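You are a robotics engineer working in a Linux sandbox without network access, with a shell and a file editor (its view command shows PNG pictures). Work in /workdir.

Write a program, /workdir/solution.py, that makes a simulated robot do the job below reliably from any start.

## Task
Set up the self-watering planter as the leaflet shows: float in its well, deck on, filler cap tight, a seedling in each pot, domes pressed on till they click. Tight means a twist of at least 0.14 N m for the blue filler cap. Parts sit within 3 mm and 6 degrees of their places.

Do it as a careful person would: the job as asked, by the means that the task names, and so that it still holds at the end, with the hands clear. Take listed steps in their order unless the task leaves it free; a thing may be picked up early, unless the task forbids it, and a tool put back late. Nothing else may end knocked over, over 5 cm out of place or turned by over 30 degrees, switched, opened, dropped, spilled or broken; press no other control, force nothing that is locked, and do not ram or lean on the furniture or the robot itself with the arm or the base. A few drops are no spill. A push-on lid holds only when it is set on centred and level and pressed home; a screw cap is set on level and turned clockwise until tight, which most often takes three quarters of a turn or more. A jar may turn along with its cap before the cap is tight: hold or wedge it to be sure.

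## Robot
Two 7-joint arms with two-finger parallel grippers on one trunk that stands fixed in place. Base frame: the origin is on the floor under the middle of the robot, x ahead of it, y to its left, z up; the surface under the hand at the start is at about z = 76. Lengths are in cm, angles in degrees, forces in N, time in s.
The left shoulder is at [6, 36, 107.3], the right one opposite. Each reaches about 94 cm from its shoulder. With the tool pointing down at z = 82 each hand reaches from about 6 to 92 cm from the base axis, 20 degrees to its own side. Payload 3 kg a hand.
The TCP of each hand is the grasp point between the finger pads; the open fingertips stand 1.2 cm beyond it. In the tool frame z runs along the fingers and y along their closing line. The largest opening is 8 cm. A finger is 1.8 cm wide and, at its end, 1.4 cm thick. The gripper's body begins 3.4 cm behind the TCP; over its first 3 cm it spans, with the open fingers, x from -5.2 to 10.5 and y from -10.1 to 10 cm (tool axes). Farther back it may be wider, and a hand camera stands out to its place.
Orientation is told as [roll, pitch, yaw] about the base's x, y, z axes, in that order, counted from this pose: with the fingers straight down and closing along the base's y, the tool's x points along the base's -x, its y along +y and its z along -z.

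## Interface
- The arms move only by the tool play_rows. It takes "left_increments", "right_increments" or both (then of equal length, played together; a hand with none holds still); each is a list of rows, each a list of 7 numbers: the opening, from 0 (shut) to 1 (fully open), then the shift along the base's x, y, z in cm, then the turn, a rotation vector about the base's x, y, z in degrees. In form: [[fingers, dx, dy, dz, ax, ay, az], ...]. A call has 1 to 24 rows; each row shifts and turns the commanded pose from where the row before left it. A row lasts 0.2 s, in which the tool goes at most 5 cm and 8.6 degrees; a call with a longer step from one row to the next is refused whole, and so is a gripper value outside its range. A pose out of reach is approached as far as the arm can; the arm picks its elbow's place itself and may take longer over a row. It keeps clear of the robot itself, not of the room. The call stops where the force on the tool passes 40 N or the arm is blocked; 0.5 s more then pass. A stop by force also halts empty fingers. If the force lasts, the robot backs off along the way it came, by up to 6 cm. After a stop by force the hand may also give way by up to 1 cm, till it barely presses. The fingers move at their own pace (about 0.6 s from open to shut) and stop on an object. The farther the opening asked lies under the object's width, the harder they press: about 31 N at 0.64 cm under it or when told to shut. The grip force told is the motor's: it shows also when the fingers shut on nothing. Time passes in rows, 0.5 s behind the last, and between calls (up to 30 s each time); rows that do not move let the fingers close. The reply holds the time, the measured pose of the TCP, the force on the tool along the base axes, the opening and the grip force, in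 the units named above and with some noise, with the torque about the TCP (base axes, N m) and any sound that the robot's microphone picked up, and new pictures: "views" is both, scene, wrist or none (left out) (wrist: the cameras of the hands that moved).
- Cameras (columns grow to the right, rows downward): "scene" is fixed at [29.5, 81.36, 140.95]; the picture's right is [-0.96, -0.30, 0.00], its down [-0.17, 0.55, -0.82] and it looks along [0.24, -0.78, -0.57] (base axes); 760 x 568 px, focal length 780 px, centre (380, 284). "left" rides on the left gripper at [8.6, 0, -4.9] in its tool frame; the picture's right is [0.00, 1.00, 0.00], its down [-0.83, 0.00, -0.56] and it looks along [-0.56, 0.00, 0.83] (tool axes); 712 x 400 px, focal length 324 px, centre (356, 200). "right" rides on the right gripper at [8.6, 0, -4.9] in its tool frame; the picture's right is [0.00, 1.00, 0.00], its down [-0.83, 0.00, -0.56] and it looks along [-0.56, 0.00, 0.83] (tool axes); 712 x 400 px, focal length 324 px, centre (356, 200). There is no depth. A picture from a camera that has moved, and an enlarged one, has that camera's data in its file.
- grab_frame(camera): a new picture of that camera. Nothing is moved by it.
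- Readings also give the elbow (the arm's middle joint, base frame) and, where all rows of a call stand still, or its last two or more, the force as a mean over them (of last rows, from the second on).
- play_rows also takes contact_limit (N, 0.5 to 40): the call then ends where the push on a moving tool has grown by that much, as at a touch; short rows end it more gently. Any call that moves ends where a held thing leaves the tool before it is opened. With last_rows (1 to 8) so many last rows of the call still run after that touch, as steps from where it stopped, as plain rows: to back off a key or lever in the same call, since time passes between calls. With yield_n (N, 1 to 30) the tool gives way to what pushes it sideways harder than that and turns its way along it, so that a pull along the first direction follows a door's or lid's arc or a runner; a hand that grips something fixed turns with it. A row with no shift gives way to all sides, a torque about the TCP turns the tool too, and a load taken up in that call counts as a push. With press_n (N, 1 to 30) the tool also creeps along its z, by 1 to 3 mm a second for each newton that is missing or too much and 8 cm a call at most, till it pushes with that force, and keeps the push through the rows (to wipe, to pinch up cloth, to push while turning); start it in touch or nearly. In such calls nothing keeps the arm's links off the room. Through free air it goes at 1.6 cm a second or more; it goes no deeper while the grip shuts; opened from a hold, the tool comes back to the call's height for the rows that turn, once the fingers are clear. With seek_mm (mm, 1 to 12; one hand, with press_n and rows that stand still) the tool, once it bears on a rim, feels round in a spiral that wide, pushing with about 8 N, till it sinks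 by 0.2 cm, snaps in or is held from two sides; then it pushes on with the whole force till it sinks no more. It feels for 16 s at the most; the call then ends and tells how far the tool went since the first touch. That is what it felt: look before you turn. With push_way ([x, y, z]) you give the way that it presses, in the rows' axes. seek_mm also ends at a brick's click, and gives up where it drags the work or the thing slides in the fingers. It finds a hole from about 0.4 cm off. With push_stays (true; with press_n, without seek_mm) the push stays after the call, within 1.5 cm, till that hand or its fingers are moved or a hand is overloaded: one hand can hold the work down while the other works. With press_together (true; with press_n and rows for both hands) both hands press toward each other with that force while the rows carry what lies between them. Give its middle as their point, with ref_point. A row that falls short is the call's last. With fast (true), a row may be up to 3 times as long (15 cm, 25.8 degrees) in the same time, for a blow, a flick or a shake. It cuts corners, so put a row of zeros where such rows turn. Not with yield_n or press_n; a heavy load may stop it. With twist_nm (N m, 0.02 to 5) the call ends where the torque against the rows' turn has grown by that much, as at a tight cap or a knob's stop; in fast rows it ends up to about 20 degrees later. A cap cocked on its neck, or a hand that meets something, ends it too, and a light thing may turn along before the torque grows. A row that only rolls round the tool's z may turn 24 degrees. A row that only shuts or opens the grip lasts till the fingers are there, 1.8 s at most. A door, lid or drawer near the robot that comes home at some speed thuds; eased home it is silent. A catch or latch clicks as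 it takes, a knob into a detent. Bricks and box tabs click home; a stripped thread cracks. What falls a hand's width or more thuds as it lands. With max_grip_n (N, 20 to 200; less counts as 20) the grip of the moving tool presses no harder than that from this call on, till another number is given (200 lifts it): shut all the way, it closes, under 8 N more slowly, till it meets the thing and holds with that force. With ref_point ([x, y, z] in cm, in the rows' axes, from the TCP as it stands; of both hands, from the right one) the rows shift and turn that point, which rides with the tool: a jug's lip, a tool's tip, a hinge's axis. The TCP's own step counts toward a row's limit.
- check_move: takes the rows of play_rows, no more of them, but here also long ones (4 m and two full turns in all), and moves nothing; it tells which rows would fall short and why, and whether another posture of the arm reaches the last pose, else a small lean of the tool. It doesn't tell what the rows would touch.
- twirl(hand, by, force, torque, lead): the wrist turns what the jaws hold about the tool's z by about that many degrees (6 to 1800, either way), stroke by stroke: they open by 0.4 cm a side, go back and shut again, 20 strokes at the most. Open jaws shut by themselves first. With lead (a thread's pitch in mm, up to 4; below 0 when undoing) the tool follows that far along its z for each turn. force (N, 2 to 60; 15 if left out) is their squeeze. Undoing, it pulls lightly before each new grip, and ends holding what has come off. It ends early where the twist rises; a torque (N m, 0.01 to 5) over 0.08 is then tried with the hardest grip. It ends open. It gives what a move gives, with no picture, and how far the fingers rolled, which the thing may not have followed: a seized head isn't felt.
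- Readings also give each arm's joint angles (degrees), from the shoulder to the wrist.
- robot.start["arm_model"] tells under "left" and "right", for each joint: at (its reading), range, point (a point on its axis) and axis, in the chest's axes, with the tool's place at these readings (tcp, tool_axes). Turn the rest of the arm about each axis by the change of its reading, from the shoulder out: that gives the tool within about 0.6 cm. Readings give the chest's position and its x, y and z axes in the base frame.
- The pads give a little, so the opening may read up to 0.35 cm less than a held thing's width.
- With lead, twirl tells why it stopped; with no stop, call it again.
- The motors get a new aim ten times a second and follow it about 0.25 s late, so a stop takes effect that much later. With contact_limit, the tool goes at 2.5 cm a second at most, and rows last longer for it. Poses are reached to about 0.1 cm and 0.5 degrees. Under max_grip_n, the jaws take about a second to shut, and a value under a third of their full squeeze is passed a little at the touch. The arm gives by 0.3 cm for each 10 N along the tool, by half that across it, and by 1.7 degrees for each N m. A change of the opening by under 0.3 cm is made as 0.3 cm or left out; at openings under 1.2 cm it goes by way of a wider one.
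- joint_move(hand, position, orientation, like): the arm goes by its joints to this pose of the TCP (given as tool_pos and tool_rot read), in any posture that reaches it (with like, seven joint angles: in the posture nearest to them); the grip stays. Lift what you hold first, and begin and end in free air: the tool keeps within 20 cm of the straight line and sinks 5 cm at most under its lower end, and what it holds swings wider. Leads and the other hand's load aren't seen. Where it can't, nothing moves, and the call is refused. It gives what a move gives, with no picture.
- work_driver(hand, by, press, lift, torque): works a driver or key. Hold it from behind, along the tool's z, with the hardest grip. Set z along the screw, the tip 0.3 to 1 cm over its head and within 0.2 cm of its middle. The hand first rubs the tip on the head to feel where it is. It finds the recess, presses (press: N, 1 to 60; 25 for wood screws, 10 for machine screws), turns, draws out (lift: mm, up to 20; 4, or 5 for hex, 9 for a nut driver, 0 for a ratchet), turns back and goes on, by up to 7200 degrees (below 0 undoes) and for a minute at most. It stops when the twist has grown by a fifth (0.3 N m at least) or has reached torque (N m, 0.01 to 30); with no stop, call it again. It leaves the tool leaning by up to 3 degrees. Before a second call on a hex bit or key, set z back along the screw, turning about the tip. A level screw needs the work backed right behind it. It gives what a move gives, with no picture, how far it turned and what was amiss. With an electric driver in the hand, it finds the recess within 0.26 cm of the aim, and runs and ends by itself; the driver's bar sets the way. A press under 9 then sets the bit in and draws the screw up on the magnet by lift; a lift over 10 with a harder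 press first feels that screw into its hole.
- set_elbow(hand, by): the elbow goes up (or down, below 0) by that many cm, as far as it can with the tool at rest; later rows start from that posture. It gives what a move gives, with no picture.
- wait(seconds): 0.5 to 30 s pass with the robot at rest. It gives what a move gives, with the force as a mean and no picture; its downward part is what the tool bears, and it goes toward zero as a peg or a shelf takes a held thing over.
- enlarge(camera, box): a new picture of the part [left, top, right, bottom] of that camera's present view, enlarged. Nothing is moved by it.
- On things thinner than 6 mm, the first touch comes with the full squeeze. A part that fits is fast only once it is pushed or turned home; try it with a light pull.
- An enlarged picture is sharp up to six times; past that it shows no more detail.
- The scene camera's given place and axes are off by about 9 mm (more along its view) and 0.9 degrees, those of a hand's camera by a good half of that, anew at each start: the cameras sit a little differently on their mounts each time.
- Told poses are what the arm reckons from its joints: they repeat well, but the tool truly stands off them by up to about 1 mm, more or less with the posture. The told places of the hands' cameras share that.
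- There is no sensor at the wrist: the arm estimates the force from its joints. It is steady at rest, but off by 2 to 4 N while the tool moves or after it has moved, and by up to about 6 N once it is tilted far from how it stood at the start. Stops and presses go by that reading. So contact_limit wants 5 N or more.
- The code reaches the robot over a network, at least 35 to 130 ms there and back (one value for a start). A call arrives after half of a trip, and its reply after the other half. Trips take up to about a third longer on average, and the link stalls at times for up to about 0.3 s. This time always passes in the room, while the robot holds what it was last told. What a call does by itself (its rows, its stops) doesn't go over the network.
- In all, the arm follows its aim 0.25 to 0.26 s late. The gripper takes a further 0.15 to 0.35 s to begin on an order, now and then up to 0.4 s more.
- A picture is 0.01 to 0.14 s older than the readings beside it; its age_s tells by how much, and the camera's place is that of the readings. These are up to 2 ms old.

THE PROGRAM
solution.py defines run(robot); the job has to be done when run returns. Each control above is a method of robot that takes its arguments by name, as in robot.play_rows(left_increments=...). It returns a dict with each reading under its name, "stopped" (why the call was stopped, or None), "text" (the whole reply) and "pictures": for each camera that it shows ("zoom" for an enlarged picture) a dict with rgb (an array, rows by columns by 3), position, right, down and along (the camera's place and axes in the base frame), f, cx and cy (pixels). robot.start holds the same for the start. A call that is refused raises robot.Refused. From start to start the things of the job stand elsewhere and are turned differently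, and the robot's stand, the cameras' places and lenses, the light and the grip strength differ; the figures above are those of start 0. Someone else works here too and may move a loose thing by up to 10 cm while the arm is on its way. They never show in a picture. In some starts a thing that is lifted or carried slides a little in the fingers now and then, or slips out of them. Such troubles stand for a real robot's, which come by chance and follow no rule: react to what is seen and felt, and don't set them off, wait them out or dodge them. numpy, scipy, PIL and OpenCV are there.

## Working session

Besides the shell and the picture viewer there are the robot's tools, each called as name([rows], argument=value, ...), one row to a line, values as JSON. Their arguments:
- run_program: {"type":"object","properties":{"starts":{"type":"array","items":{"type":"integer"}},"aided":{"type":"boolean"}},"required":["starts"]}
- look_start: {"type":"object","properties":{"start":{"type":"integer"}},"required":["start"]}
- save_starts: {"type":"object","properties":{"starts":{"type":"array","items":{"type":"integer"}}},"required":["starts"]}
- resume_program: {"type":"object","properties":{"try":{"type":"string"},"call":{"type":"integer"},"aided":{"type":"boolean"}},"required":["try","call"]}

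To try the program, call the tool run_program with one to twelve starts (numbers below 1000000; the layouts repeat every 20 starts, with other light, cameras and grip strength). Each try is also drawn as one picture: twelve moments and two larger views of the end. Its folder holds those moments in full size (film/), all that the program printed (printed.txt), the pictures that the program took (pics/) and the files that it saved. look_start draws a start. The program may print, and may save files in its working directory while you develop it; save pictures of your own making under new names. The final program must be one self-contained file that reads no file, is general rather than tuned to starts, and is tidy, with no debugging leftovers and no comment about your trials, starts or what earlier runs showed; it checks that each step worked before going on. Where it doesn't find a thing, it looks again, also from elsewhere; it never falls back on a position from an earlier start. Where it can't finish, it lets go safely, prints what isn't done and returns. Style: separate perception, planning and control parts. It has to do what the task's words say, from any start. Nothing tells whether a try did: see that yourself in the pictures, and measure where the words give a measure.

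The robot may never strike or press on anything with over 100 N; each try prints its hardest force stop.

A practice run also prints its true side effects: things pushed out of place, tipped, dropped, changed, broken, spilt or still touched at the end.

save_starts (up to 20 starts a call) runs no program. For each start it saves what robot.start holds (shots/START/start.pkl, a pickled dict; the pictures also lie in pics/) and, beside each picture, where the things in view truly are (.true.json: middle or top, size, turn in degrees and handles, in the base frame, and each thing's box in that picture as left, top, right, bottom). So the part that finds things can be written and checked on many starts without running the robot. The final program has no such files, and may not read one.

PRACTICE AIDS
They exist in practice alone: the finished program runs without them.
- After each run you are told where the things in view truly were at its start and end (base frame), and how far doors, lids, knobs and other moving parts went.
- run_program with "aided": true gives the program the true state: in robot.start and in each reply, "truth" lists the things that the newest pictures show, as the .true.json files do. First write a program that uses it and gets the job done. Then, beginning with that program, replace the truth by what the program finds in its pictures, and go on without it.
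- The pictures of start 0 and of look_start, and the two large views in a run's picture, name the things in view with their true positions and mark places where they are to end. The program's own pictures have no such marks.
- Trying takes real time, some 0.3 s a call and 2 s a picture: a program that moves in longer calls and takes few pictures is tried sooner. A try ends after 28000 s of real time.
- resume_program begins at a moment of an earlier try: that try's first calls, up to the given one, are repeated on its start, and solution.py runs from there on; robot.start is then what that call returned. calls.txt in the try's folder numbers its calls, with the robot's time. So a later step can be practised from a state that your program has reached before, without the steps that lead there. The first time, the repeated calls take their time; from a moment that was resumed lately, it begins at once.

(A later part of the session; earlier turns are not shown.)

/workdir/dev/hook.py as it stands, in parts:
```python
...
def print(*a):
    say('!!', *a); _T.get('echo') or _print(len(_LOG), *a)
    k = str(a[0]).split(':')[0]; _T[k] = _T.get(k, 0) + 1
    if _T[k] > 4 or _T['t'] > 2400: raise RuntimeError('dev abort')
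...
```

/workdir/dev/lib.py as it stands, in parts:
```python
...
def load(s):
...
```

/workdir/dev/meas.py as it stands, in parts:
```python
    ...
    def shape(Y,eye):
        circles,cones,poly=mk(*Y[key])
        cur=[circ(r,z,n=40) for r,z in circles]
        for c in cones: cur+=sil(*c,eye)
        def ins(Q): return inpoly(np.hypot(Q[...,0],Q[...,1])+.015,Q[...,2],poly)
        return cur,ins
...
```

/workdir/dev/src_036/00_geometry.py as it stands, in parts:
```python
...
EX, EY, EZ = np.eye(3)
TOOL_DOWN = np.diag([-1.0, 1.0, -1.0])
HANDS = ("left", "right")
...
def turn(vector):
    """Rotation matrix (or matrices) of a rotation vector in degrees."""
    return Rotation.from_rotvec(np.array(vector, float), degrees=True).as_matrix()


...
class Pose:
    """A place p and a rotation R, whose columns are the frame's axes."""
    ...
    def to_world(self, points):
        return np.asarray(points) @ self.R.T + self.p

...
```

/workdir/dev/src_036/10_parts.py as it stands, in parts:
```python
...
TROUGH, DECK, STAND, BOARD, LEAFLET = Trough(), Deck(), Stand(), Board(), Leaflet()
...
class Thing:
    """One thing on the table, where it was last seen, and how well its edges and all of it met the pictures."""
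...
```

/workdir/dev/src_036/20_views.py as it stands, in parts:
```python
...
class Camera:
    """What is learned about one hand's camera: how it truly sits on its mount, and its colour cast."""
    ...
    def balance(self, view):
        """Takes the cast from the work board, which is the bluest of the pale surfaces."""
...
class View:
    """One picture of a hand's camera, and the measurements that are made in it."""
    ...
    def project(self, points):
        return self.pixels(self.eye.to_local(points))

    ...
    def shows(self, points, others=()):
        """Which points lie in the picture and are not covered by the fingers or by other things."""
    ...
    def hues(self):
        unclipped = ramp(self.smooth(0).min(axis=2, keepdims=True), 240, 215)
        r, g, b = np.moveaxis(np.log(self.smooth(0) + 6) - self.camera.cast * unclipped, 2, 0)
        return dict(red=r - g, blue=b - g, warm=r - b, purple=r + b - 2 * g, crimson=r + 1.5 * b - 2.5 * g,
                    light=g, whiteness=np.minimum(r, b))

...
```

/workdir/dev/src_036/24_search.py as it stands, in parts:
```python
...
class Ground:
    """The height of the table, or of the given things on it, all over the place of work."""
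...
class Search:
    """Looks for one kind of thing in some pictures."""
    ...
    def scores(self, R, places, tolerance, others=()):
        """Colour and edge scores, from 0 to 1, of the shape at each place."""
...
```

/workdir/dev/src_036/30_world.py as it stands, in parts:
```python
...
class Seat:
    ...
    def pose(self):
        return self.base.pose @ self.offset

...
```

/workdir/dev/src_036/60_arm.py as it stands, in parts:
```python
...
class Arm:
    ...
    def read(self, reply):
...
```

View /workdir/v/a.png

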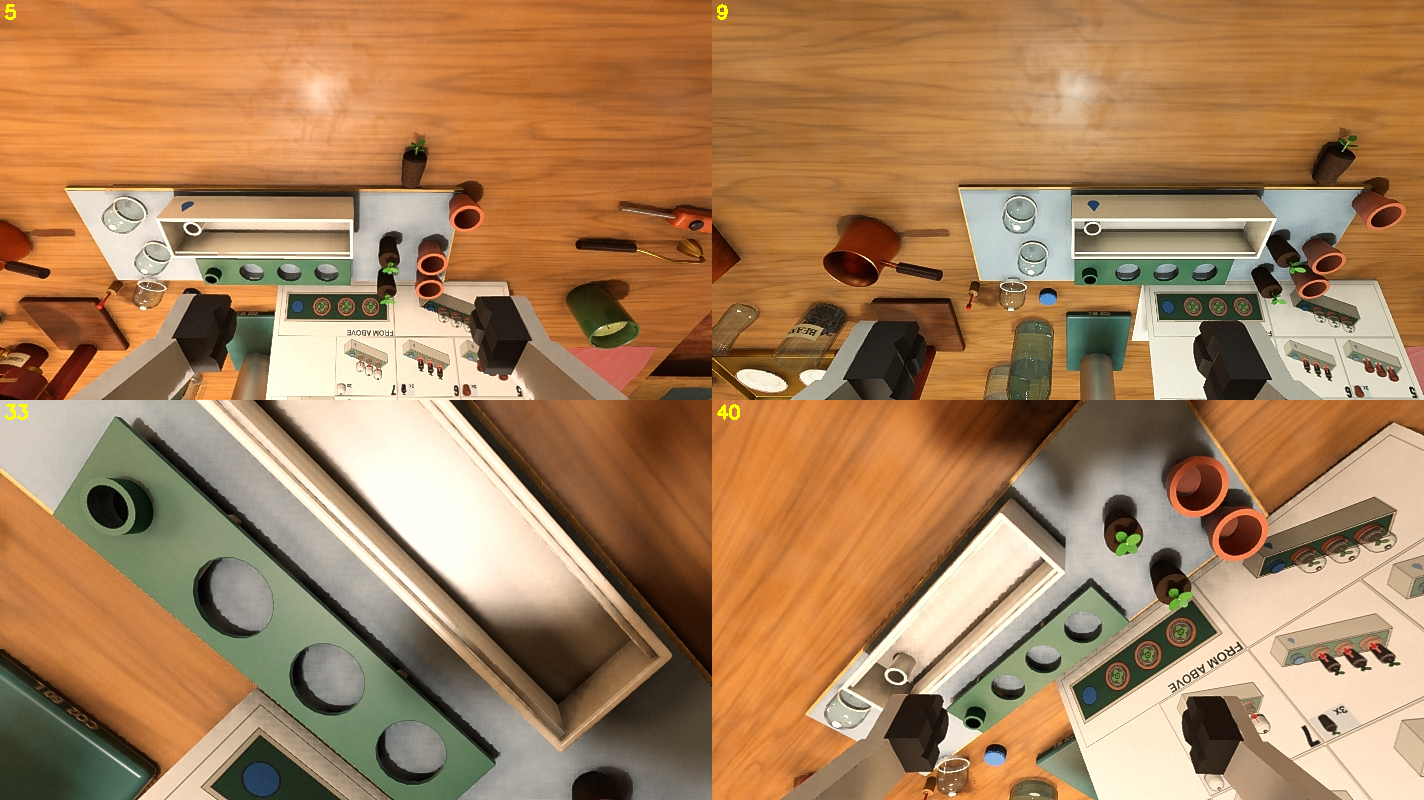

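```bash
cd /workdir && cat > dev/svlib.py <<'E'
exec(open('/workdir/dev/lib.py').read())
def survey_views(run):
    st,log=pickle.load(open(f'/workdir/runs/{run}/log.pkl','rb'))
    cams={h:Camera() for h in HANDS};last=st;out=[]
    for i,(name,k,r) in enumerate(log[:104]):
        if isinstance(r,str): continue
        if 'left_tool_pos' in r: last=r
        if name in('grab_frame','enlarge'):
            h=k['camera'];p=next(iter(r['pictures'].values()))
            T=Pose(last[h+'_tool_pos'],Rotation.from_euler('xyz',last[h+'_tool_rot'],degrees=True).as_matrix()@TOOL_DOWN)
            out.append((name,h,View(cams[h],{**p,'rgb':cv2.imdecode(p['rgb'],-1)},T,last[h+'_opening'])))
    views=[v for n,h,v in out[:2]];close=[v for n,h,v in out if n=='enlarge'];far=[]
    for v in views: v.camera.balance(v)
    for hand in HANDS:
        g=[v for n,h,v in out[2:] if h==hand and n=='grab_frame'];far+=g[:5];views+=g[5:13]
    truth={}
    for r in [st]+[l[2] for l in log[:104]]:
        for q in (r.get('truth') or [] if isinstance(r,dict) else []): truth[(q['name'],tuple(np.round(q['centre'])))]=q
    return views,close,far,list(truth.values())
def true_thing(truth,name,shape):
    q=next(q for q in truth if name in q['name']);R=turn(q['yaw']*EZ);p=np.array(q['centre'])-R@shape.middle
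    if shape is BOARD: p[2]=76
    return Thing(shape,Pose(p,R))
E
cat > dev/t70.py <<'E'
"leaflet and board hues"
exec(open('/workdir/dev/svlib.py').read())
for f in sorted(glob.glob('/workdir/runs/03[14567]*/log.pkl')+glob.glob('/workdir/runs/02[67]*/log.pkl')):
    run=f.split('/')[-2];views,close,far,truth=survey_views(run);L=true_thing(truth,'leaflet',LEAFLET);B=true_thing(truth,'board',BOARD);row=[]
    for cam in (views[0].camera,views[1].camera):
      for t in (L,B):
        acc=[]
        for v in views[::2]+views[1:2]:
            if v.camera is cam:
                P=t.pose.to_world(t.shape.patches[0][1]);P=P[v.shows(P)];c,r=v.project(P).astype(int).T;H=v.hues();acc.append(np.c_[H['warm'][r,c],H['purple'][r,c],H['light'][r,c]])
        row.append(np.median(np.vstack(acc),axis=0).round(2))
    c,e=Search(LEAFLET,views[::2],Ground()).scores(L.pose.R,L.pose.p[None],.3)
    print(run,*row,c.round(2),e.round(2),views[0].camera.cast.round(2))
E
python dev/t70.py
```

```text
026_start41 [ 0.07 -0.08  5.13] [-0.03 -0.09  4.69] [ 0.04 -0.07  5.21] [-0.14 -0.09  5.06] [0.57] [0.41] [-0.12 -0.08 -0.04]
026_start42 [ 0.05 -0.06  5.3 ] [-0.09 -0.09  4.81] [ 0.05 -0.05  5.17] [-0.15 -0.08  5.04] [0.63] [0.46] [-0.06 -0.09 -0.12]
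026_start44 [ 0.01 -0.06  5.2 ] [-0.12 -0.09  5.04] [ 0.03 -0.07  5.  ] [-0.15 -0.08  5.06] [0.62] [0.41] [ 0.08  0.03 -0.01]
026_start51 [ 0.04 -0.07  5.22] [ 0.04 -0.08  4.9 ] [ 0.03 -0.06  5.2 ] [ 0.04 -0.12  4.87] [0.71] [0.46] [0.09 0.05 0.03]
026_start52 [ 0.05 -0.05  5.29] [-0.12 -0.07  4.97] [ 0.08 -0.05  4.87] [-0.14 -0.08  5.  ] [0.66] [0.45] [-0.04 -0.04  0.02]
026_start56 [ 0.   -0.04  5.36] [-0.15 -0.08  5.1 ] [ 0.02 -0.05  5.08] [-0.15 -0.08  5.06] [0.58] [0.44] [-0.   -0.    0.03]
026_start57 [ 0.08 -0.09  5.26] [-0.08 -0.09  4.86] [ 0.05 -0.09  5.13] [-0.12 -0.09  4.96] [0.65] [0.49] [-0.07 -0.11 -0.1 ]
026_start58 [-0.01 -0.05  5.01] [-0.1  -0.09  4.78] [ 0.02 -0.05  5.  ] [-0.14 -0.08  4.9 ] [0.41] [0.26] [0.29 0.26 0.25]
027_start51 [ 0.04 -0.06  5.22] [ 0.05 -0.07  4.9 ] [ 0.03 -0.07  5.2 ] [ 0.04 -0.11  4.86] [0.7] [0.44] [0.09 0.05 0.03]
027_start63 [ 0.05 -0.04  5.17] [-0.05 -0.07  4.9 ] [ 0.04 -0.07  5.09] [-0.02 -0.11  5.02] [0.56] [0.46] [0.18 0.11 0.06]
027_start66 [ 0.06 -0.07  5.26] [ 0.   -0.07  5.03] [ 0.05 -0.07  5.22] [ 0.   -0.09  5.09] [0.7] [0.48] [-0.01 -0.01  0.05]
027_start67 [ 0.04 -0.06  5.26] [-0.07 -0.08  4.83] [ 0.02 -0.08  5.25] [-0.15 -0.1   5.14] [0.67] [0.54] [0.07 0.05 0.07]
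027_start69 [ 0.02 -0.06  5.18] [-0.14 -0.09  4.91] [ 0.01 -0.05  5.08] [-0.06 -0.08  5.11] [0.6] [0.5] [0.19 0.13 0.11]
027_start73 [ 0.06 -0.04  5.17] [ 0.01 -0.08  4.97] [ 0.06 -0.04  5.11] [-0.09 -0.08  4.97] [0.71] [0.43] [ 0.02 -0.01 -0.06]
027_start74 [ 0.04 -0.07  5.14] [-0.   -0.09  4.97] [ 0.04 -0.07  5.13] [-0.15 -0.09  5.15] [0.69] [0.41] [0.13 0.14 0.17]
027_start79 [ 0.02 -0.06  5.17] [-0.14 -0.08  4.98] [ 0.02 -0.08  5.11] [-0.13 -0.1   5.01] [0.63] [0.53] [0.1  0.09 0.1 ]
031_start60 [ 0.07 -0.06  5.18] [ 0.19 -0.12  4.79] [ 0.06 -0.05  4.99] [-0.13 -0.08  4.88] [0.54] [0.3] [-0.11 -0.05  0.02]
031_start62 [ 0.04 -0.09  5.14] [-0.1  -0.09  4.83] [ 0.01 -0.09  4.93] [-0.18 -0.09  4.92] [0.56] [0.31] [0.16 0.1  0.11]
031_start64 [ 0.08 -0.07  5.31] [-0.02 -0.09  5.1 ] [ 0.09 -0.08  5.02] [-0.13 -0.09  5.07] [0.7] [0.45] [-0.14 -0.14 -0.15]
031_start65 [ 0.06 -0.06  5.19] [-0.1  -0.07  4.86] [ 0.03 -0.08  5.07] [-0.16 -0.09  4.92] [0.64] [0.58] [0.07 0.02 0.03]
031_start68 [-0.01 -0.04  5.06] [-0.15 -0.08  4.77] [ 0.03 -0.04  5.06] [-0.13 -0.09  5.02] [0.42] [0.39] [0.13 0.12 0.09]
031_start69 [ 0.02 -0.07  5.22] [-0.14 -0.08  4.94] [ 0.01 -0.05  5.09] [-0.05 -0.07  5.16] [0.59] [0.48] [0.19 0.13 0.11]
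031_start70 [ 0.02 -0.04  5.16] [-0.12 -0.07  4.67] [ 0.05 -0.06  5.16] [-0.14 -0.09  4.87] [0.57] [0.36] [ 0.01 -0.03 -0.05]
031_start75 [ 0.02 -0.06  5.17] [-0.1  -0.09  4.85] [ 0.   -0.09  4.85] [-0.   -0.11  4.77] [0.53] [0.46] [0.18 0.15 0.2 ]
034_start76 [ 0.05 -0.06  5.2 ] [-0.13 -0.08  5.03] [ 0.06 -0.07  4.99] [-0.14 -0.09  5.09] [0.69] [0.34] [ 0.04 -0.01 -0.04]
034_start77 [ 0.09 -0.07  5.28] [ 0.26 -0.13  4.8 ] [ 0.07 -0.06  5.04] [-0.1  -0.08  4.94] [0.58] [0.32] [-0.19 -0.14 -0.07]
034_start78 [ 0.03 -0.06  5.09] [ 0.02 -0.09  4.9 ] [ 0.01 -0.07  5.13] [-0.13 -0.09  5.05] [0.59] [0.43] [0.33 0.29 0.29]
034_start81 [ 0.08 -0.07  5.27] [ 0.   -0.08  4.72] [ 0.06 -0.08  5.29] [-0.13 -0.08  5.11] [0.63] [0.42] [0.16 0.1  0.1 ]
034_start84 [ 0.04 -0.07  5.17] [-0.15 -0.08  5.11] [ 0.04 -0.07  5.08] [-0.14 -0.09  5.15] [0.63] [0.37] [0.15 0.14 0.17]
034_start85 [ 0.08 -0.08  5.34] [-0.08 -0.09  4.98] [ 0.09 -0.08  4.91] [-0.17 -0.08  4.8 ] [0.65] [0.4] [-0.06 -0.11 -0.13]
034_start92 [ 0.06 -0.06  5.25] [ 0.06 -0.09  4.85] [ 0.07 -0.07  5.13] [-0.15 -0.08  5.09] [0.7] [0.49] [0.05 0.06 0.08]
034_start93 [ 0.09 -0.07  5.23] [-0.02 -0.09  4.96] [ 0.08 -0.07  5.25] [ 0.05 -0.09  5.07] [0.71] [0.52] [0.03 0.04 0.1 ]
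035_start104 [ 0.08 -0.07  5.2 ] [-0.14 -0.08  5.13] [ 0.08 -0.07  4.98] [-0.14 -0.08  5.08] [0.72] [0.39] [ 0.05  0.01 -0.01]
035_start112 [ 0.01 -0.07  5.21] [-0.03 -0.09  4.95] [ 0.02 -0.08  4.9 ] [-0.16 -0.09  4.97] [0.63] [0.47] [0.08 0.06 0.07]
035_start113 [ 0.04 -0.08  5.17] [-0.02 -0.09  4.93] [ 0.04 -0.09  4.86] [-0.   -0.11  5.07] [0.62] [0.42] [0.26 0.2  0.2 ]
035_start114 [ 0.07 -0.09  5.19] [-0.11 -0.09  4.99] [ 0.07 -0.09  5.09] [-0.1  -0.08  5.01] [0.72] [0.42] [0.11 0.07 0.08]
035_start116 [ 0.02 -0.05  5.26] [-0.12 -0.08  5.08] [ 0.03 -0.09  5.  ] [-0.14 -0.12  5.03] [0.56] [0.46] [-0.03 -0.11 -0.17]
035_start119 [ 0.   -0.08  5.28] [-0.01 -0.09  5.02] [ 0.01 -0.07  5.15] [-0.14 -0.09  5.14] [0.48] [0.42] [0.1  0.06 0.  ]
035_start76 [ 0.06 -0.05  5.22] [-0.12 -0.08  5.  ] [ 0.06 -0.07  4.98] [-0.15 -0.09  5.09] [0.69] [0.36] [ 0.04 -0.01 -0.04]
035_start84 [ 0.04 -0.07  5.17] [-0.15 -0.09  5.12] [ 0.04 -0.07  5.08] [-0.15 -0.09  5.16] [0.63] [0.37] [0.15 0.14 0.17]
036_start121 [ 0.05 -0.07  5.32] [ 0.   -0.09  4.79] [ 0.05 -0.06  5.18] [-0.06 -0.09  4.84] [0.64] [0.49] [-0.06 -0.1  -0.09]
036_start122 [ 0.02 -0.09  5.21] [-0.1  -0.09  4.91] [ 0.04 -0.08  5.1 ] [-0.16 -0.09  4.99] [0.49] [0.36] [0.21 0.08 0.02]
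036_start123 [ 0.02 -0.03  5.33] [-0.08 -0.07  5.04] [ 0.03 -0.03  5.18] [-0.16 -0.08  4.93] [0.53] [0.39] [-0.04 -0.05 -0.03]
036_start125 [ 0.04 -0.06  5.19] [-0.11 -0.09  4.84] [ 0.02 -0.05  5.04] [-0.18 -0.07  4.9 ] [0.59] [0.41] [0.14 0.11 0.1 ]
036_start126 [ 0.05 -0.07  5.18] [ 0.06 -0.09  4.9 ] [ 0.04 -0.07  5.2 ] [-0.14 -0.08  5.13] [0.6] [0.35] [0.1  0.07 0.04]
036_start129 [ 0.04 -0.08  5.2 ] [-0.01 -0.09  4.88] [ 0.04 -0.08  5.09] [-0.15 -0.09  5.07] [0.64] [0.28] [ 0.04 -0.01  0.01]
036_start135 [ 0.02 -0.07  5.02] [ 0.03 -0.09  4.78] [ 0.03 -0.07  5.01] [-0.16 -0.09  4.84] [0.61] [0.45] [0.32 0.26 0.24]
036_start137 [ 0.08 -0.07  5.27] [-0.02 -0.09  4.91] [ 0.07 -0.07  4.91] [-0.12 -0.09  4.9 ] [0.63] [0.53] [-0.05 -0.09 -0.13]
037_start0 [ 0.02 -0.04  5.2 ] [-0.05 -0.08  4.86] [-0.01 -0.07  5.12] [-0.15 -0.1   4.95] [0.53] [0.47] [0.2  0.12 0.1 ]
037_start10 [ 0.07 -0.08  5.05] [-0.04 -0.08  4.45] [ 0.05 -0.09  5.21] [-0.13 -0.09  4.97] [0.61] [0.45] [0.16 0.14 0.12]
037_start11 [ 0.02 -0.07  5.24] [-0.06 -0.08  4.82] [ 0.02 -0.08  5.16] [-0.03 -0.09  5.02] [0.48] [0.47] [ 0.15  0.01 -0.04]
037_start18 [ 0.03 -0.11  5.14] [-0.05 -0.1   4.79] [ 0.04 -0.09  5.07] [-0.14 -0.09  4.94] [0.47] [0.57] [0.29 0.14 0.05]
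037_start2 [ 0.04 -0.05  5.26] [-0.1  -0.09  4.89] [ 0.04 -0.06  5.  ] [-0.15 -0.08  4.86] [0.6] [0.45] [-0.17 -0.22 -0.25]
037_start3 [ 0.05 -0.07  5.17] [-0.   -0.09  4.82] [ 0.03 -0.07  5.09] [-0.16 -0.08  4.94] [0.57] [0.5] [0.1  0.12 0.13]
037_start7 [ 0.02 -0.04  5.24] [ 0.1  -0.09  4.74] [ 0.   -0.05  5.18] [-0.16 -0.08  4.96] [0.49] [0.35] [0.01 0.05 0.13]
037_start8 [ 0.03 -0.07  5.28] [-0.11 -0.09  4.91] [ 0.03 -0.06  5.12] [-0.14 -0.08  5.04] [0.46] [0.5] [-0.08 -0.16 -0.22]
```

```bash
cd /workdir && ls src dev | head -120 && wc -l src/*.py && cat build.sh
```

```text
dev:
X8.pkl
X8b.pkl
big0.pkl
big1.pkl
big10.pkl
big11.pkl
big12.pkl
big13.pkl
big14.pkl
big15.pkl
big16.pkl
big17.pkl
big18.pkl
big19.pkl
big2.pkl
big3.pkl
big4.pkl
big5.pkl
big6.pkl
big7.pkl
big8.pkl
big9.pkl
brief.sh
cal0.py
case_026_start44.pkl
case_031_start64.pkl
case_031_start65.pkl
case_031_start70.pkl
case_034_start76.pkl
case_034_start77.pkl
case_034_start84.pkl
case_034_start92.pkl
caselib.py
col.pkl
collect.py
deckheld_035_start84.pkl
e1.py
e2.py
e3.py
e4.py
e5.py
e6.py
e7.py
e8.py
e9.py
exp_cap.py
exp_desc.py
exp_off.py
fa_022_start13_207.pkl
fa_022_start18_246.pkl
fa_022_start18_600.pkl
fa_022_start19_380.pkl
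fa_022_start2_133.pkl
fa_025_start1_159.pkl
fa_025_start3_160.pkl
fa_025_start8_162.pkl
fault.py
getheld.py
getsurvey.py
held_017_start0.pkl
held_017_start15.pkl
held_017_start8.pkl
held_017_start9.pkl
held_019_start1.pkl
held_019_start14.pkl
held_019_start15.pkl
held_019_start16.pkl
held_019_start17.pkl
held_019_start2.pkl
held_019_start4.pkl
heldlib.py
hook.py
hook9.py
lib.py
live.py
live.sh
live.tpl
m1.py
m2.py
m3.py
mc.sh
mc0.txt
mc1.txt
mc2.txt
mc3.txt
mc_a.txt
mc_b.txt
meas.py
mkfault.py
mkworld.py
moved.py
noway.pkl
pic.py
presses.py
replay.py
rp_023_start34_625.pkl
rp_023_start34_642.pkl
rp_024_start13_144.pkl
rp_024_start13_195.pkl
small0.pkl
small1.pkl
small10.pkl
small11.pkl
small12.pkl
small13.pkl
small14.pkl
small15.pkl
small16.pkl
small17.pkl
small18.pkl
small19.pkl
small2.pkl
small3.pkl
small4.pkl
small5.pkl
small6.pkl
small7.pkl
small8.pkl
small9.pkl
   154 src/00_geometry.py
   336 src/10_parts.py
   223 src/20_views.py
    84 src/22_fit.py
   242 src/24_search.py
    63 src/26_clutter.py
   218 src/30_world.py
    99 src/40_kinematics.py
    81 src/42_hand.py
   259 src/44_planner.py
    71 src/46_router.py
   136 src/60_arm.py
   172 src/62_mover.py
   165 src/64_handler.py
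   177 src/70_job.py
  2480 total
#!/bin/bash
cd /workdir && cat src/[0-9]*.py "$@" > solution.py
```

```bash
cd /workdir && cat src/30_world.py
```

```text
# ======================================================================================================
# Perception: what is known of the table, kept up to date from new pictures
# ======================================================================================================

COUNTS = {FLOAT: 1, CAP: 1, POT: 3, PLUG: 3, DOME: 3}
STAND_Z = TABLE_Z + BOARD.THICKNESS - STAND.low[2]


class Seat:
    """Where a part belongs on another (base). They meet by entry above it; turned or pressed, it sinks by travel."""

    # How far aside, high and tilted a seated part may seem: the trough's white walls and a seedling's soil show poorly.
    LEEWAY = {DECK: (0.7, 0.18, 3.2), PLUG: (0.9, 0.7, 10)}

    def __init__(self, shape, base, offset, entry, travel=0.0):
        self.shape, self.base, self.offset, self.entry, self.travel = shape, base, offset, entry, travel

    @property
    def pose(self):
        return self.base.pose @ self.offset

    @property
    def up(self):
        return self.base.pose.axis

    def depth(self, thing):
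        return -self.pose.to_local(thing.pose.p)[2]

    def holds(self, thing):
        """Whether the thing sits here."""
        pose = self.pose.along(-np.clip(self.depth(thing), 0, self.travel))
        off = pose.to_local(thing.middle) - self.shape.middle
        angle = angle_between(pose.axis, thing.pose.axis) if self.shape.round else pose.off(thing.pose)[1]
        limits = self.LEEWAY.get(self.shape, (0.3, 0.3, 5))
        return thing.shape is self.shape and np.all(np.less((norm(off[:2]), abs(off[2]), angle), limits))


class World:
    """The known things, and those of them that belong to the planter by now (fitted)."""

    def __init__(self):
        self.things, self.fitted, self.level = [], [], None
        self.clutter, self.doubted_places = Clutter(), []

    def of(self, *shapes):
        return [thing for thing in self.things if thing.shape in shapes]

    def one(self, shape):
        return self.of(shape)[0]

    def loose(self, *shapes):
        return [thing for thing in self.of(*shapes) if thing not in self.fitted]

    def others(self, *things):
        return [other for other in self.things if other not in things and other.shape is not BOARD]

    def missing(self):
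        return [shape for shape, count in COUNTS.items() if len(self.of(shape)) < count]

    def ground(self, without=None):
        bearers = self.of(BOARD, STAND, TROUGH, DECK) + [thing for thing in self.fitted if thing.shape.round]
        return Ground([thing for thing in bearers if thing is not without])

    def stands_firm(self, trough):
        """Whether the trough is level, and borne wherever something will be pressed onto it."""
        under = Ground(self.of(BOARD)).under(trough.pose.to_world(rectangle(12.5, 1.6, 0)[0]))
        return trough.pose.tilt < 2 and np.ptp(under) < 0.3

    def is_on_planter(self, thing):
        return np.all(abs(self.one(TROUGH).pose.to_local(thing.middle)[:2]) < TROUGH.HALF)

    def seats(self, shape):
        trough, deck = self.one(TROUGH), self.one(DECK)
        pots = [pot for pot in self.of(POT) if pot in self.fitted]
        pots.sort(key=lambda pot: deck.pose.to_local(pot.pose.p)[0])
        places = {FLOAT: [(trough, TROUGH.WELL_X, 0.8, 2.6)],
                  DECK: [(trough, 0, 5.3, 1.1)],
                  CAP: [(deck, DECK.NECK_X, 1.55, 0.57, 0.6)],
                  POT: [(deck, x, -2.5, 3.0) for x in DECK.HOLES_X],
                  PLUG: [(pot, 0, 0.4, 3.6) for pot in pots],
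                  DOME: [(pot, 0, 4.1, 2.9, 0.1) for pot in pots]}
        return [Seat(shape, base, Pose([x, 0, z]), *lengths) for base, x, z, *lengths in places[shape]]

    def search(self, thing, views):
        return Search(thing.shape, views, self.ground(thing), self.others(thing))

    def shift(self, thing, pose):
        """Gives the thing a new pose; the whole planter goes along with a part of it."""
        before = thing.pose
        thing.move_to(pose)
        if thing in self.fitted:
            motion = (thing.pose @ before.inverse()).rigid()
            for other in self.fitted:
                if other is not thing:
                    other.pose = motion @ other.pose

    def find_large(self, board, views, close_views):
        """Finds deck, trough and leaflet around the board, and calibrates the cameras on the first two."""
        clear = clearest_views(views, board.middle, [], 6)
        deck = Search(DECK, clear, Ground(height=STAND_Z)).long_thing(board.middle, 24)
        calibrate([deck], views + close_views, [])
        trough = Search(TROUGH, clear, Ground([board])).long_thing(board.middle, 24, (0.3, 4))
        if min(deck.score, trough.score) < 0.3 or calibrate([deck, trough], views + close_views, [deck, trough]) < 0.6:
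            raise Trouble("the trough and the deck don't show clearly")
        board = Search(BOARD, views, Ground(), [deck, trough]).long_thing(board.middle, 2)
        leaflet = Search(LEAFLET, views[::2], Ground(), [deck, trough]).long_thing(board.middle, 36)
        self.things, self.fitted = [board, deck, trough] + [leaflet] * (leaflet.score > 0.25), [trough]
        self.level = trough.pose.p[2]

    def is_new(self, thing, sighted=()):
        """Whether the round thing is another than the known ones of its kind, and than those just sighted."""
        others = (*sighted, *self.of(thing.shape))
        return all(norm(thing.middle - other.middle) > 1.4 * thing.shape.radius for other in others)

    def sightings(self, shape, views, centre, half):
        """What may be missing parts of that kind around the centre; the likeliest come first."""
        wanted, others, ground, found = COUNTS[shape] - len(self.of(shape)), self.others(), self.ground(), []
        for spot in Search(shape, views, ground, others).spots(centre[:2] - half, centre[:2] + half, wanted + 4):
            clear = clearest_views(views, spot, others, 5)
            if clear and sum(thing.score > 0.65 for thing in found) < wanted:
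                found.append(Search(shape, clear, ground, others).round_thing(spot))
                found.sort(key=lambda thing: -thing.score)
                found = [thing for i, thing in enumerate(found) if self.is_new(thing, found[:i])]
        return [thing for thing in found if thing.score > 0.25]

    def accept(self, thing):
        """Takes a sighting for a missing part, if it is good enough."""
        if thing.shape in self.missing() and thing.score > LIKELY and self.is_new(thing):
            self.things.append(thing)

    def find_again(self, thing, views):
        """Finds the planter, or the loose deck, within a hand's width of where it was."""
        others = [other for other in self.loose(DECK, *COUNTS) if other is not thing]
        if thing in self.fitted:
            thing = self.one(TROUGH)
            search = Search(Assembly(self.fitted), views, Ground(self.of(BOARD)), others)
            found = search.long_thing(thing.middle, 14, (0.3, 4))
        else:
            on_stand = Search(DECK, views, Ground(height=STAND_Z), others).long_thing(thing.middle, 14, (0.3, 4))
            found = self.search(thing, views).fallen_thing(thing.middle, 14, on_stand)
        if found.certainty < LIKELY:
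            raise Lost(thing, f"the {thing.name} is not to be found")
        self.shift(thing, found.pose)
        if thing in self.fitted and abs(thing.pose.p[2] - self.level) > 0.3:
            self.level = thing.pose.p[2]

    def refit(self, thing, views):
        """Brings the place of a thing up to date."""
        search, standing = self.search(thing, views), thing.pose.tilt < 1.5 or thing in self.fitted
        found = search.near(thing.pose, 0.03 if standing else 5, height=0.08 if standing else 0.2)
        if thing in self.loose(*COUNTS) and found.match < (0.68 if standing else 0.6):
            other = search.round_thing(thing.middle)
            if other.match > found.match + 0.08 and other.score > found.score:
                found = other
        if found.certainty < LIKELY or angle_between(found.pose.axis, thing.pose.axis) > 25:
            raise Lost(thing, f"the {thing.name} is no longer as it was seen")
        self.shift(thing, found.pose)

    def refit_planter(self, views):
        """Brings the planter's place up to date. It slides about, but keeps its height and its tilt."""
        trough = self.one(TROUGH)
        search = Search(Assembly(self.fitted), views, None, self.others(*self.fitted))
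        found = search.near(trough.pose.at_height(self.level), 0.03, height=0.02)
        if found.match < 0.45:
            raise Lost(trough, "the planter is no longer where it was seen")
        self.shift(trough, found.pose)

    def refit_base(self, base, view):
        """Corrects the planter's place from a close picture of that part of it."""
        found = self.search(base, [view]).fitted(Belief(base.pose, (0.1, 0.1, 0.01), (0.03, 0.03, 0.05)), 0.2)
        if found.match > 0.4:
            self.shift(base, found.pose)

    def seen_in(self, seat, thing, views):
        """Whether the pictures show the thing in that seat; if so, it belongs to the planter from now on."""
        def best(shift, tilt, reach):
            starts = [seat.pose.along(-depth) for depth in np.arange(0, seat.travel + 0.1, 0.3)]
            fits = [search.fitted(Belief(start, shift, tilt), reach) for start in starts]
            return max(fits, key=lambda fit: fit.match)

        search = self.search(thing, views)
        seated, free = best(0.05, 0.3, 0.2), best(0.5, 5, 0.6)
        found = free if free.match > seated.match + 0.12 else seated
        shows = seated.certainty > (0.35 if thing.shape in (FLOAT, PLUG) else LIKELY) or free.score > SURE
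        if not (shows and seat.holds(found)):
            return False
        self.admit(thing, seat, seat.depth(found))
        return True

    def admit(self, thing, seat, depth):
        thing.pose = seat.pose.along(-np.clip(depth, 0, seat.travel))
        self.things += [thing] * (thing not in self.things)
        self.fitted += [thing] * (thing not in self.fitted)

    def deck_came_off(self, views):
        """Whether the deck, which nothing holds in place as long as it is bare, has left its ledges."""
        deck = self.one(DECK)
        if self.fitted[-1] is not deck or self.seen_in(self.seats(DECK)[0], deck, views):
            return False
        self.fitted.remove(deck)
        return True

    def find_seated(self, shape, views):
        """Looks whether a missing part sits in one of its seats."""
        for seat in self.seats(shape):
            if seat.base in self.fitted and shape in self.missing() and not any(map(seat.holds, self.of(shape))):
                self.seen_in(seat, Thing(shape, seat.pose), views)

    def check_neighbours(self, view, but):
        """Sees that the loose parts that the picture should show plainly are there. Each place is doubted but once."""
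        for thing in self.loose(*COUNTS):
            plain = view.scale(thing.middle) > 9 and view.shows(thing.skin, self.others(thing)).mean() > 0.9
            if plain and thing is not but and all(norm(thing.middle - place) > 1 for place in self.doubted_places):
                if self.search(thing, [view]).near(thing.pose, 2, 0.6).certainty < 0.35:
                    self.doubted_places.append(thing.middle)
                    raise Lost(thing, f"a {thing.name} is no longer where it was seen")
```

```bash
cd /workdir && cat src/24_search.py
```

```text
# ======================================================================================================
# Perception: finding things, by trying the ways in which they can rest
# ======================================================================================================

TABLE_Z, PAD = 76.0, 0.3
SURE, LIKELY = 0.72, 0.46


def axis_rotations(step):
    """Rotations that point a round thing's axis in all directions, about that many degrees apart."""
    rotations = []
    for tilt in np.linspace(0, 180, int(round(180 / step)) + 1):
        for way in np.linspace(0, 360, max(1, int(round(360 / step * np.sin(np.radians(tilt))))), endpoint=False):
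            rotations.append(tilted(tilt, way))
    return rotations


def yawed(yaws, roll=0.0):
    return list(turn(np.outer(yaws, EZ)) @ turn(roll * EX))


def best_of(things):
    return max(things, key=lambda thing: thing.score)


class Ground:
    """The height of the table, or of the given things on it, all over the place of work."""

    CELL, LOW, HIGH = 0.25, np.array([10.0, -80.0]), np.array([120.0, 80.0])

    def __init__(self, things=(), height=TABLE_Z):
        self.heights = np.full(((self.HIGH - self.LOW) / self.CELL).astype(int), height, np.float32)
        for thing in things:
            shape = thing.shape
            inside = grid(*(np.linspace(a + 0.05, b - 0.05, int((b - a) / 0.2) + 1)
                            for a, b in zip(shape.low, shape.high)))
            points = thing.pose.to_world(inside[shape.distance(inside) < 0.05])
            np.maximum.at(self.heights, self.cells(points), points[:, 2] + 0.05)

    def cells(self, points):
        index = ((points[..., :2] - self.LOW) / self.CELL).astype(int).clip(0, np.array(self.heights.shape) - 1)
        return index[..., 0], index[..., 1]

    def under(self, points):
        return self.heights[self.cells(points)]

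    def rest(self, shape, R, spots):
        """The origins of the shape, so turned, when it is let down with its middle over each spot."""
        skin = (shape.skin - shape.middle) @ R.T
        skin = skin[skin[:, 2] < skin[:, 2].min() + 2.5]
        skin = skin[::len(skin) // 60 + 1]
        z = (self.under(spots[:, None] + 0.93 * skin[:, :2]) - skin[:, 2]).max(axis=1)
        return np.c_[spots, z] - R @ shape.middle


class Search:
    """Looks for one kind of thing in some pictures."""

    def __init__(self, shape, views, ground, others=()):
        self.shape, self.views, self.ground, self.others = shape, views, ground, list(others)

    def scores(self, R, places, tolerance, others=()):
        """Colour and edge scores, from 0 to 1, of the shape at each place."""
        thing = Thing(self.shape, Pose(places[len(places) // 2], R))
        shifts = places - thing.pose.p
        likeness, shown = sum(view.colour_scores(thing, shifts, tolerance) for view in self.views).swapaxes(0, 1)
        colour = np.prod(0.05 + 0.95 * likeness / (shown + 0.1), axis=0)
        if tolerance > 1:
            return colour, colour
        met, tried = zip(*(view.edge_scores(thing, shifts, tolerance, others) for view in self.views))
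        return colour, sum(met) / (sum(tried) + 15)

    def scan(self, rotations, centre, half, tolerance):
        """The best resting pose for each rotation, near that centre, with its score; the best come first."""
        spots = grid(span(half, tolerance), span(half, tolerance)) + centre[:2]
        found = []
        for R in rotations:
            places = self.ground.rest(self.shape, R, spots)
            colour, edges = self.scores(R, places, tolerance)
            score = colour ** 0.3 * edges ** 0.7
            found.append((score.max(), Pose(places[score.argmax()], R)))
        return sorted(found, key=lambda entry: -entry[0])

    def fitted(self, belief, reach=0.45):
        """The thing, fitted to the edges from that belief, with its match and score from 0 to 1."""
        thing = Thing(self.shape, belief.pose)
        near = [other for other in self.others if other.distance(thing.middle) < 12 + norm(self.shape.high)]
        fit = Fit([thing], self.views, near, [belief]).run(*np.geomspace(reach, 0.12, 4))
        colour, edges = self.scores(thing.pose.R, thing.pose.p[None], 0.15, near)
        thing.match = float(np.sqrt(edges[0] * fit.support()))
        thing.score = float(colour[0] ** 0.2 * thing.match ** 0.8)
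        return thing

    def polish(self, pose, tilt, height=0.2):
        return self.fitted(Belief(pose, (1, 1, height), (tilt, tilt, 10)))

    def near(self, pose, tilt, half=0.9, height=0.08):
        """The thing close to that pose, at about the same height. Long edges are easily taken for their neighbours."""
        def likeliest(poses):
            return max((self.polish(Pose([*start.p[:2], pose.p[2]], pose.R), tilt, height) for start in poses),
                       key=lambda thing: thing.certainty + thing.match - 0.08 * norm(thing.pose.p - pose.p))

        shifts = grid(span(half, 0.15), span(half, 0.15), (0,))
        colour, edges = self.scores(pose.R, pose.p + shifts, 0.15, self.others)
        starts = {len(shifts) // 2, edges.argmax(), np.argmax(colour ** 0.2 * edges ** 0.8)}
        found = likeliest(pose.shifted(shifts[i]) for i in sorted(starts))
        if found.match < SURE and not self.shape.round:
            found = likeliest(found.pose @ Pose(by) for by in grid(span(0.3, 0.3), span(0.3, 0.3), (0,)))
        return found

    def nudged(self, poses, shifts, tolerance):
        """Of those poses, each under each of the shifts, the one that meets the pictures best."""
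        found = []
        for pose in poses:
            colour, edges = self.scores(pose.R, pose.p + shifts, tolerance, self.others)
            score = colour ** 0.2 * edges ** 0.8
            found.append((score.max(), pose.shifted(shifts[score.argmax()])))
        return max(found, key=lambda entry: entry[0])[1]

    def held(self, pose, tool):
        """The thing between the fingers: as expected, or slid and turned about their closing line.

        One picture tells depth poorly, so the thing counts as unmoved unless it shows beside its place.
        """
        def fitted(start, shift, turned, axes=tool.R):
            return self.fitted(Belief(start, shift, (0.1, turned, 0.1 if self.shape.round else 2), axes))

        sight = tool.to_local(pose.to_world(self.shape.middle)) - tool.to_local(self.views[0].eye.p)
        axes = tool.R @ turn(np.degrees(np.arctan2(sight[0], sight[2])) * EY)
        thing = fitted(pose, (0.1, 0.05, 0.004), 0.1, axes) if self.shape.round else fitted(pose, 0.1, 0.1)
        slid, turned = fitted(pose, (0.15, 0.05, 0.1), 0.1), fitted(pose, (0.15, 0.05, 0.1), 4.0)
        if abs((thing.pose.p - pose.p) @ axes[:, 0]) > 0.2 or slid.match > thing.match + 0.1:
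            thing = slid
        if turned.match > slid.match + 0.04 and angle_between(turned.pose.axis, pose.axis) > 2.5:
            thing = turned
        if thing.match < 0.75:
            pivot = tool.along(PAD)
            poses = [pivot @ Pose(R=turn(by * EY)) @ pivot.inverse() @ pose for by in span(40, 4)]
            starts = [self.nudged(poses, grid(span(1.4, 0.2), (0,), span(1.4, 0.2)) @ tool.R.T, 0.2)]
            if self.shape is DECK:  # its long edges are easily taken for each other
                starts += [start.shifted(-drop * EZ) for start in poses for drop in (0, 0.45, 0.9)]
            far = max((fitted(start, (0.15, 0.05, 0.1), 4.0) for start in starts), key=lambda fit: fit.match)
            if far.match > max(thing.match + 0.08, slid.match + 0.08, 0.55):
                return far
        return thing

    def best(self, poses, *tilts):
        return best_of(self.polish(pose, tilt) for pose in poses for tilt in tilts)

    def long_thing(self, centre, half, tilts=(0.3,), roll=0.0):
        """The best place for a long thing, level but for that roll about its length, anywhere near that centre."""
        quarters, rotations = centre[:2] + half / 2 * grid((-1, 1), (-1, 1)), yawed(np.arange(0, 360, 10), roll)
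        found = [entry for quarter in quarters for entry in self.scan(rotations, quarter, half / 2, 2.0)[:4]]
        for count, yaws, reach, tolerance in ((16, span(7.5, 2.5), 2.4, 0.6), (4, span(2, 1), 0.9, 0.3)):
            found = [self.scan(yawed(pose.yaw + yaws, roll), pose.to_world(self.shape.middle), reach, tolerance)[0]
                     for _, pose in found[:count]]
            found.sort(key=lambda entry: -entry[0])
        pose = self.best([pose for _, pose in found[:3]], *tilts).pose
        variants = [Pose(R=turn(180 * EZ)), Pose(), Pose(0.45 * EY), Pose(-0.45 * EY)]
        R = yawed([pose.yaw], roll)[0]
        resting = Pose(self.ground.rest(self.shape, R, pose.to_world(self.shape.middle)[None, :2])[0], R)
        return self.best([start @ variant for start in (pose, resting) for variant in variants], max(tilts))

    def fallen_thing(self, centre, half, found):
        """A long thing that may have fallen, and lean or lie upside down; found is the best guess so far."""
        for roll in sorted(span(80, 20), key=abs):
            if roll == 0 or found.certainty < 0.6:
                found = best_of([found, self.long_thing(centre, half, (10,) if roll else (0.3, 4), roll)])
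        for _ in range(3):
            if found.score < SURE:
                jolts = [Pose(z * EZ, turn([roll, pitch, 0]))
                         for roll, pitch, z in grid((-10, 0, 10), (-5, 0, 5), (-0.5, 0.5))]
                found = best_of([found, *(self.fitted(Belief(found.pose @ jolt)) for jolt in jolts)])
        upturned = self.polish(found.pose @ Pose(0.5 * EZ, turn(180 * EX)), 4)
        return upturned if upturned.score > found.score + 0.09 else found

    def round_thing(self, centre, half=2.4, again=True):
        """The best pose for a round part near that centre: standing, or else in any way that it can lie."""
        standing = self.polish(self.scan([np.eye(3)], centre, half, 0.3)[0][1], 4)
        if standing.pose.tilt < 6:
            foot = self.ground.rest(self.shape, np.eye(3), standing.middle[None, :2])[0]
            upright = self.polish(Pose(foot), 0.03, 0.08)
            standing = upright if upright.score > standing.score - 0.06 else standing
        if standing.score > SURE and standing.pose.tilt < 1:
            return standing
        lying = self.best([pose for _, pose in self.scan(axis_rotations(18)[1:], centre, half, 0.4)[:5]], 12)
        lying = best_of([lying, self.polish(lying.pose @ Pose(self.shape.height * EZ, turn(180 * EX)), 12)])
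        thing = lying if lying.score > standing.score + (0.02 if lying.pose.tilt > 7 else 0.08) else standing
        if again and thing.score > 0.3 and abs(thing.middle - centre)[:2].max() > half - 0.5:
            return best_of([thing, self.round_thing(thing.middle, half, False)])
        return thing

    def spots(self, low, high, count):
        """The places where the shape's own colours gather in all pictures, the clearest first."""
        xy = grid(np.arange(low[0], high[0], 0.8), np.arange(low[1], high[1], 0.8))
        points = np.vstack([np.c_[xy, self.ground.under(xy) + z] for z in np.linspace(0.9, self.shape.height - 0.9, 3)])
        name = self.shape.patches[0][0]
        white = [other for other in self.others if other.shape in (TROUGH, LEAFLET) and name == "white line"]
        total, seen = np.zeros(len(points)), np.zeros(len(points))
        for view in self.views:
            level = 1 + int(view.f > 500)
            clear = view.clear_of(view.fingers + white, level)
            scale = view.f * max(-view.eye.axis[2], 0.5) / max(view.eye.p[2] - TABLE_Z - 2, 10)
            blur = max(0.6 * self.shape.radius * scale / 2 ** level, 1)
            here, around = (cv2.GaussianBlur(view.colour(name, level, scale) * clear, (0, 0), n * blur) for n in (1, 3))
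            votes = (here - around).clip(0) * (1 - around) ** 4
            row, column, inside = view.cells(points, np.zeros((1, 3)), level)
            inside &= clear[row, column]
            total += (np.log(votes[row, column] + 0.02) * inside)[0]
            seen += inside[0]
        votes = np.exp((total + np.log(0.02)) / (seen + 1))
        for other in self.others:
            votes[other.distance(points) < (1.5 if other.shape is LEAFLET else 0.3)] = 0
        found = []
        while len(found) < count and votes.max() > 0.03:
            found.append(points[votes.argmax()])
            votes[norm((points - found[-1])[:, :2]) < 3.2] = 0
        return found


def calibrate(things, views, others):
    """Finds how the cameras sit on their mounts, from things that many of their pictures show."""
    def aligned(view, half):
        shifts = grid(span(half, 0.2), span(half, 0.2), span(half, 0.6)) @ view.eye.R.T
        return shifts[np.argmax(sum(view.edge_scores(thing, shifts, 0.2, others, 200)[0] for thing in things))]

    views = [view for view in views if sum(len(view.outline(thing, others)[0]) for thing in things) > 130 * len(things)]
    beliefs = [Belief(thing.pose, (0.5, 0.5, 0.15), (0.5, 0.5, 3)) for thing in things]
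    fit = Fit(things, views, others, beliefs, {view.camera for view in views})
    for half in (1.3, 0.6):
        fit.shifts = np.array([aligned(view, half) for view in views]).reshape(-1, 3)
        fit.run(0.3)
    return fit.run(0.25, 0.2, 0.15, 0.1, 0.1).support()


def clearest_views(views, point, others, count):
    """Those of the pictures that show the surroundings of that point best."""
    around = point + grid((-1.5, 1.5), (-1.5, 1.5), (0, 1.5))
    merits = [view.shows(around, others).mean() ** 2 * min(view.scale(point), 30) ** 0.5 for view in views]
    return [views[i] for i in np.argsort(merits)[::-1][:count] if merits[i] > 0.5]
```

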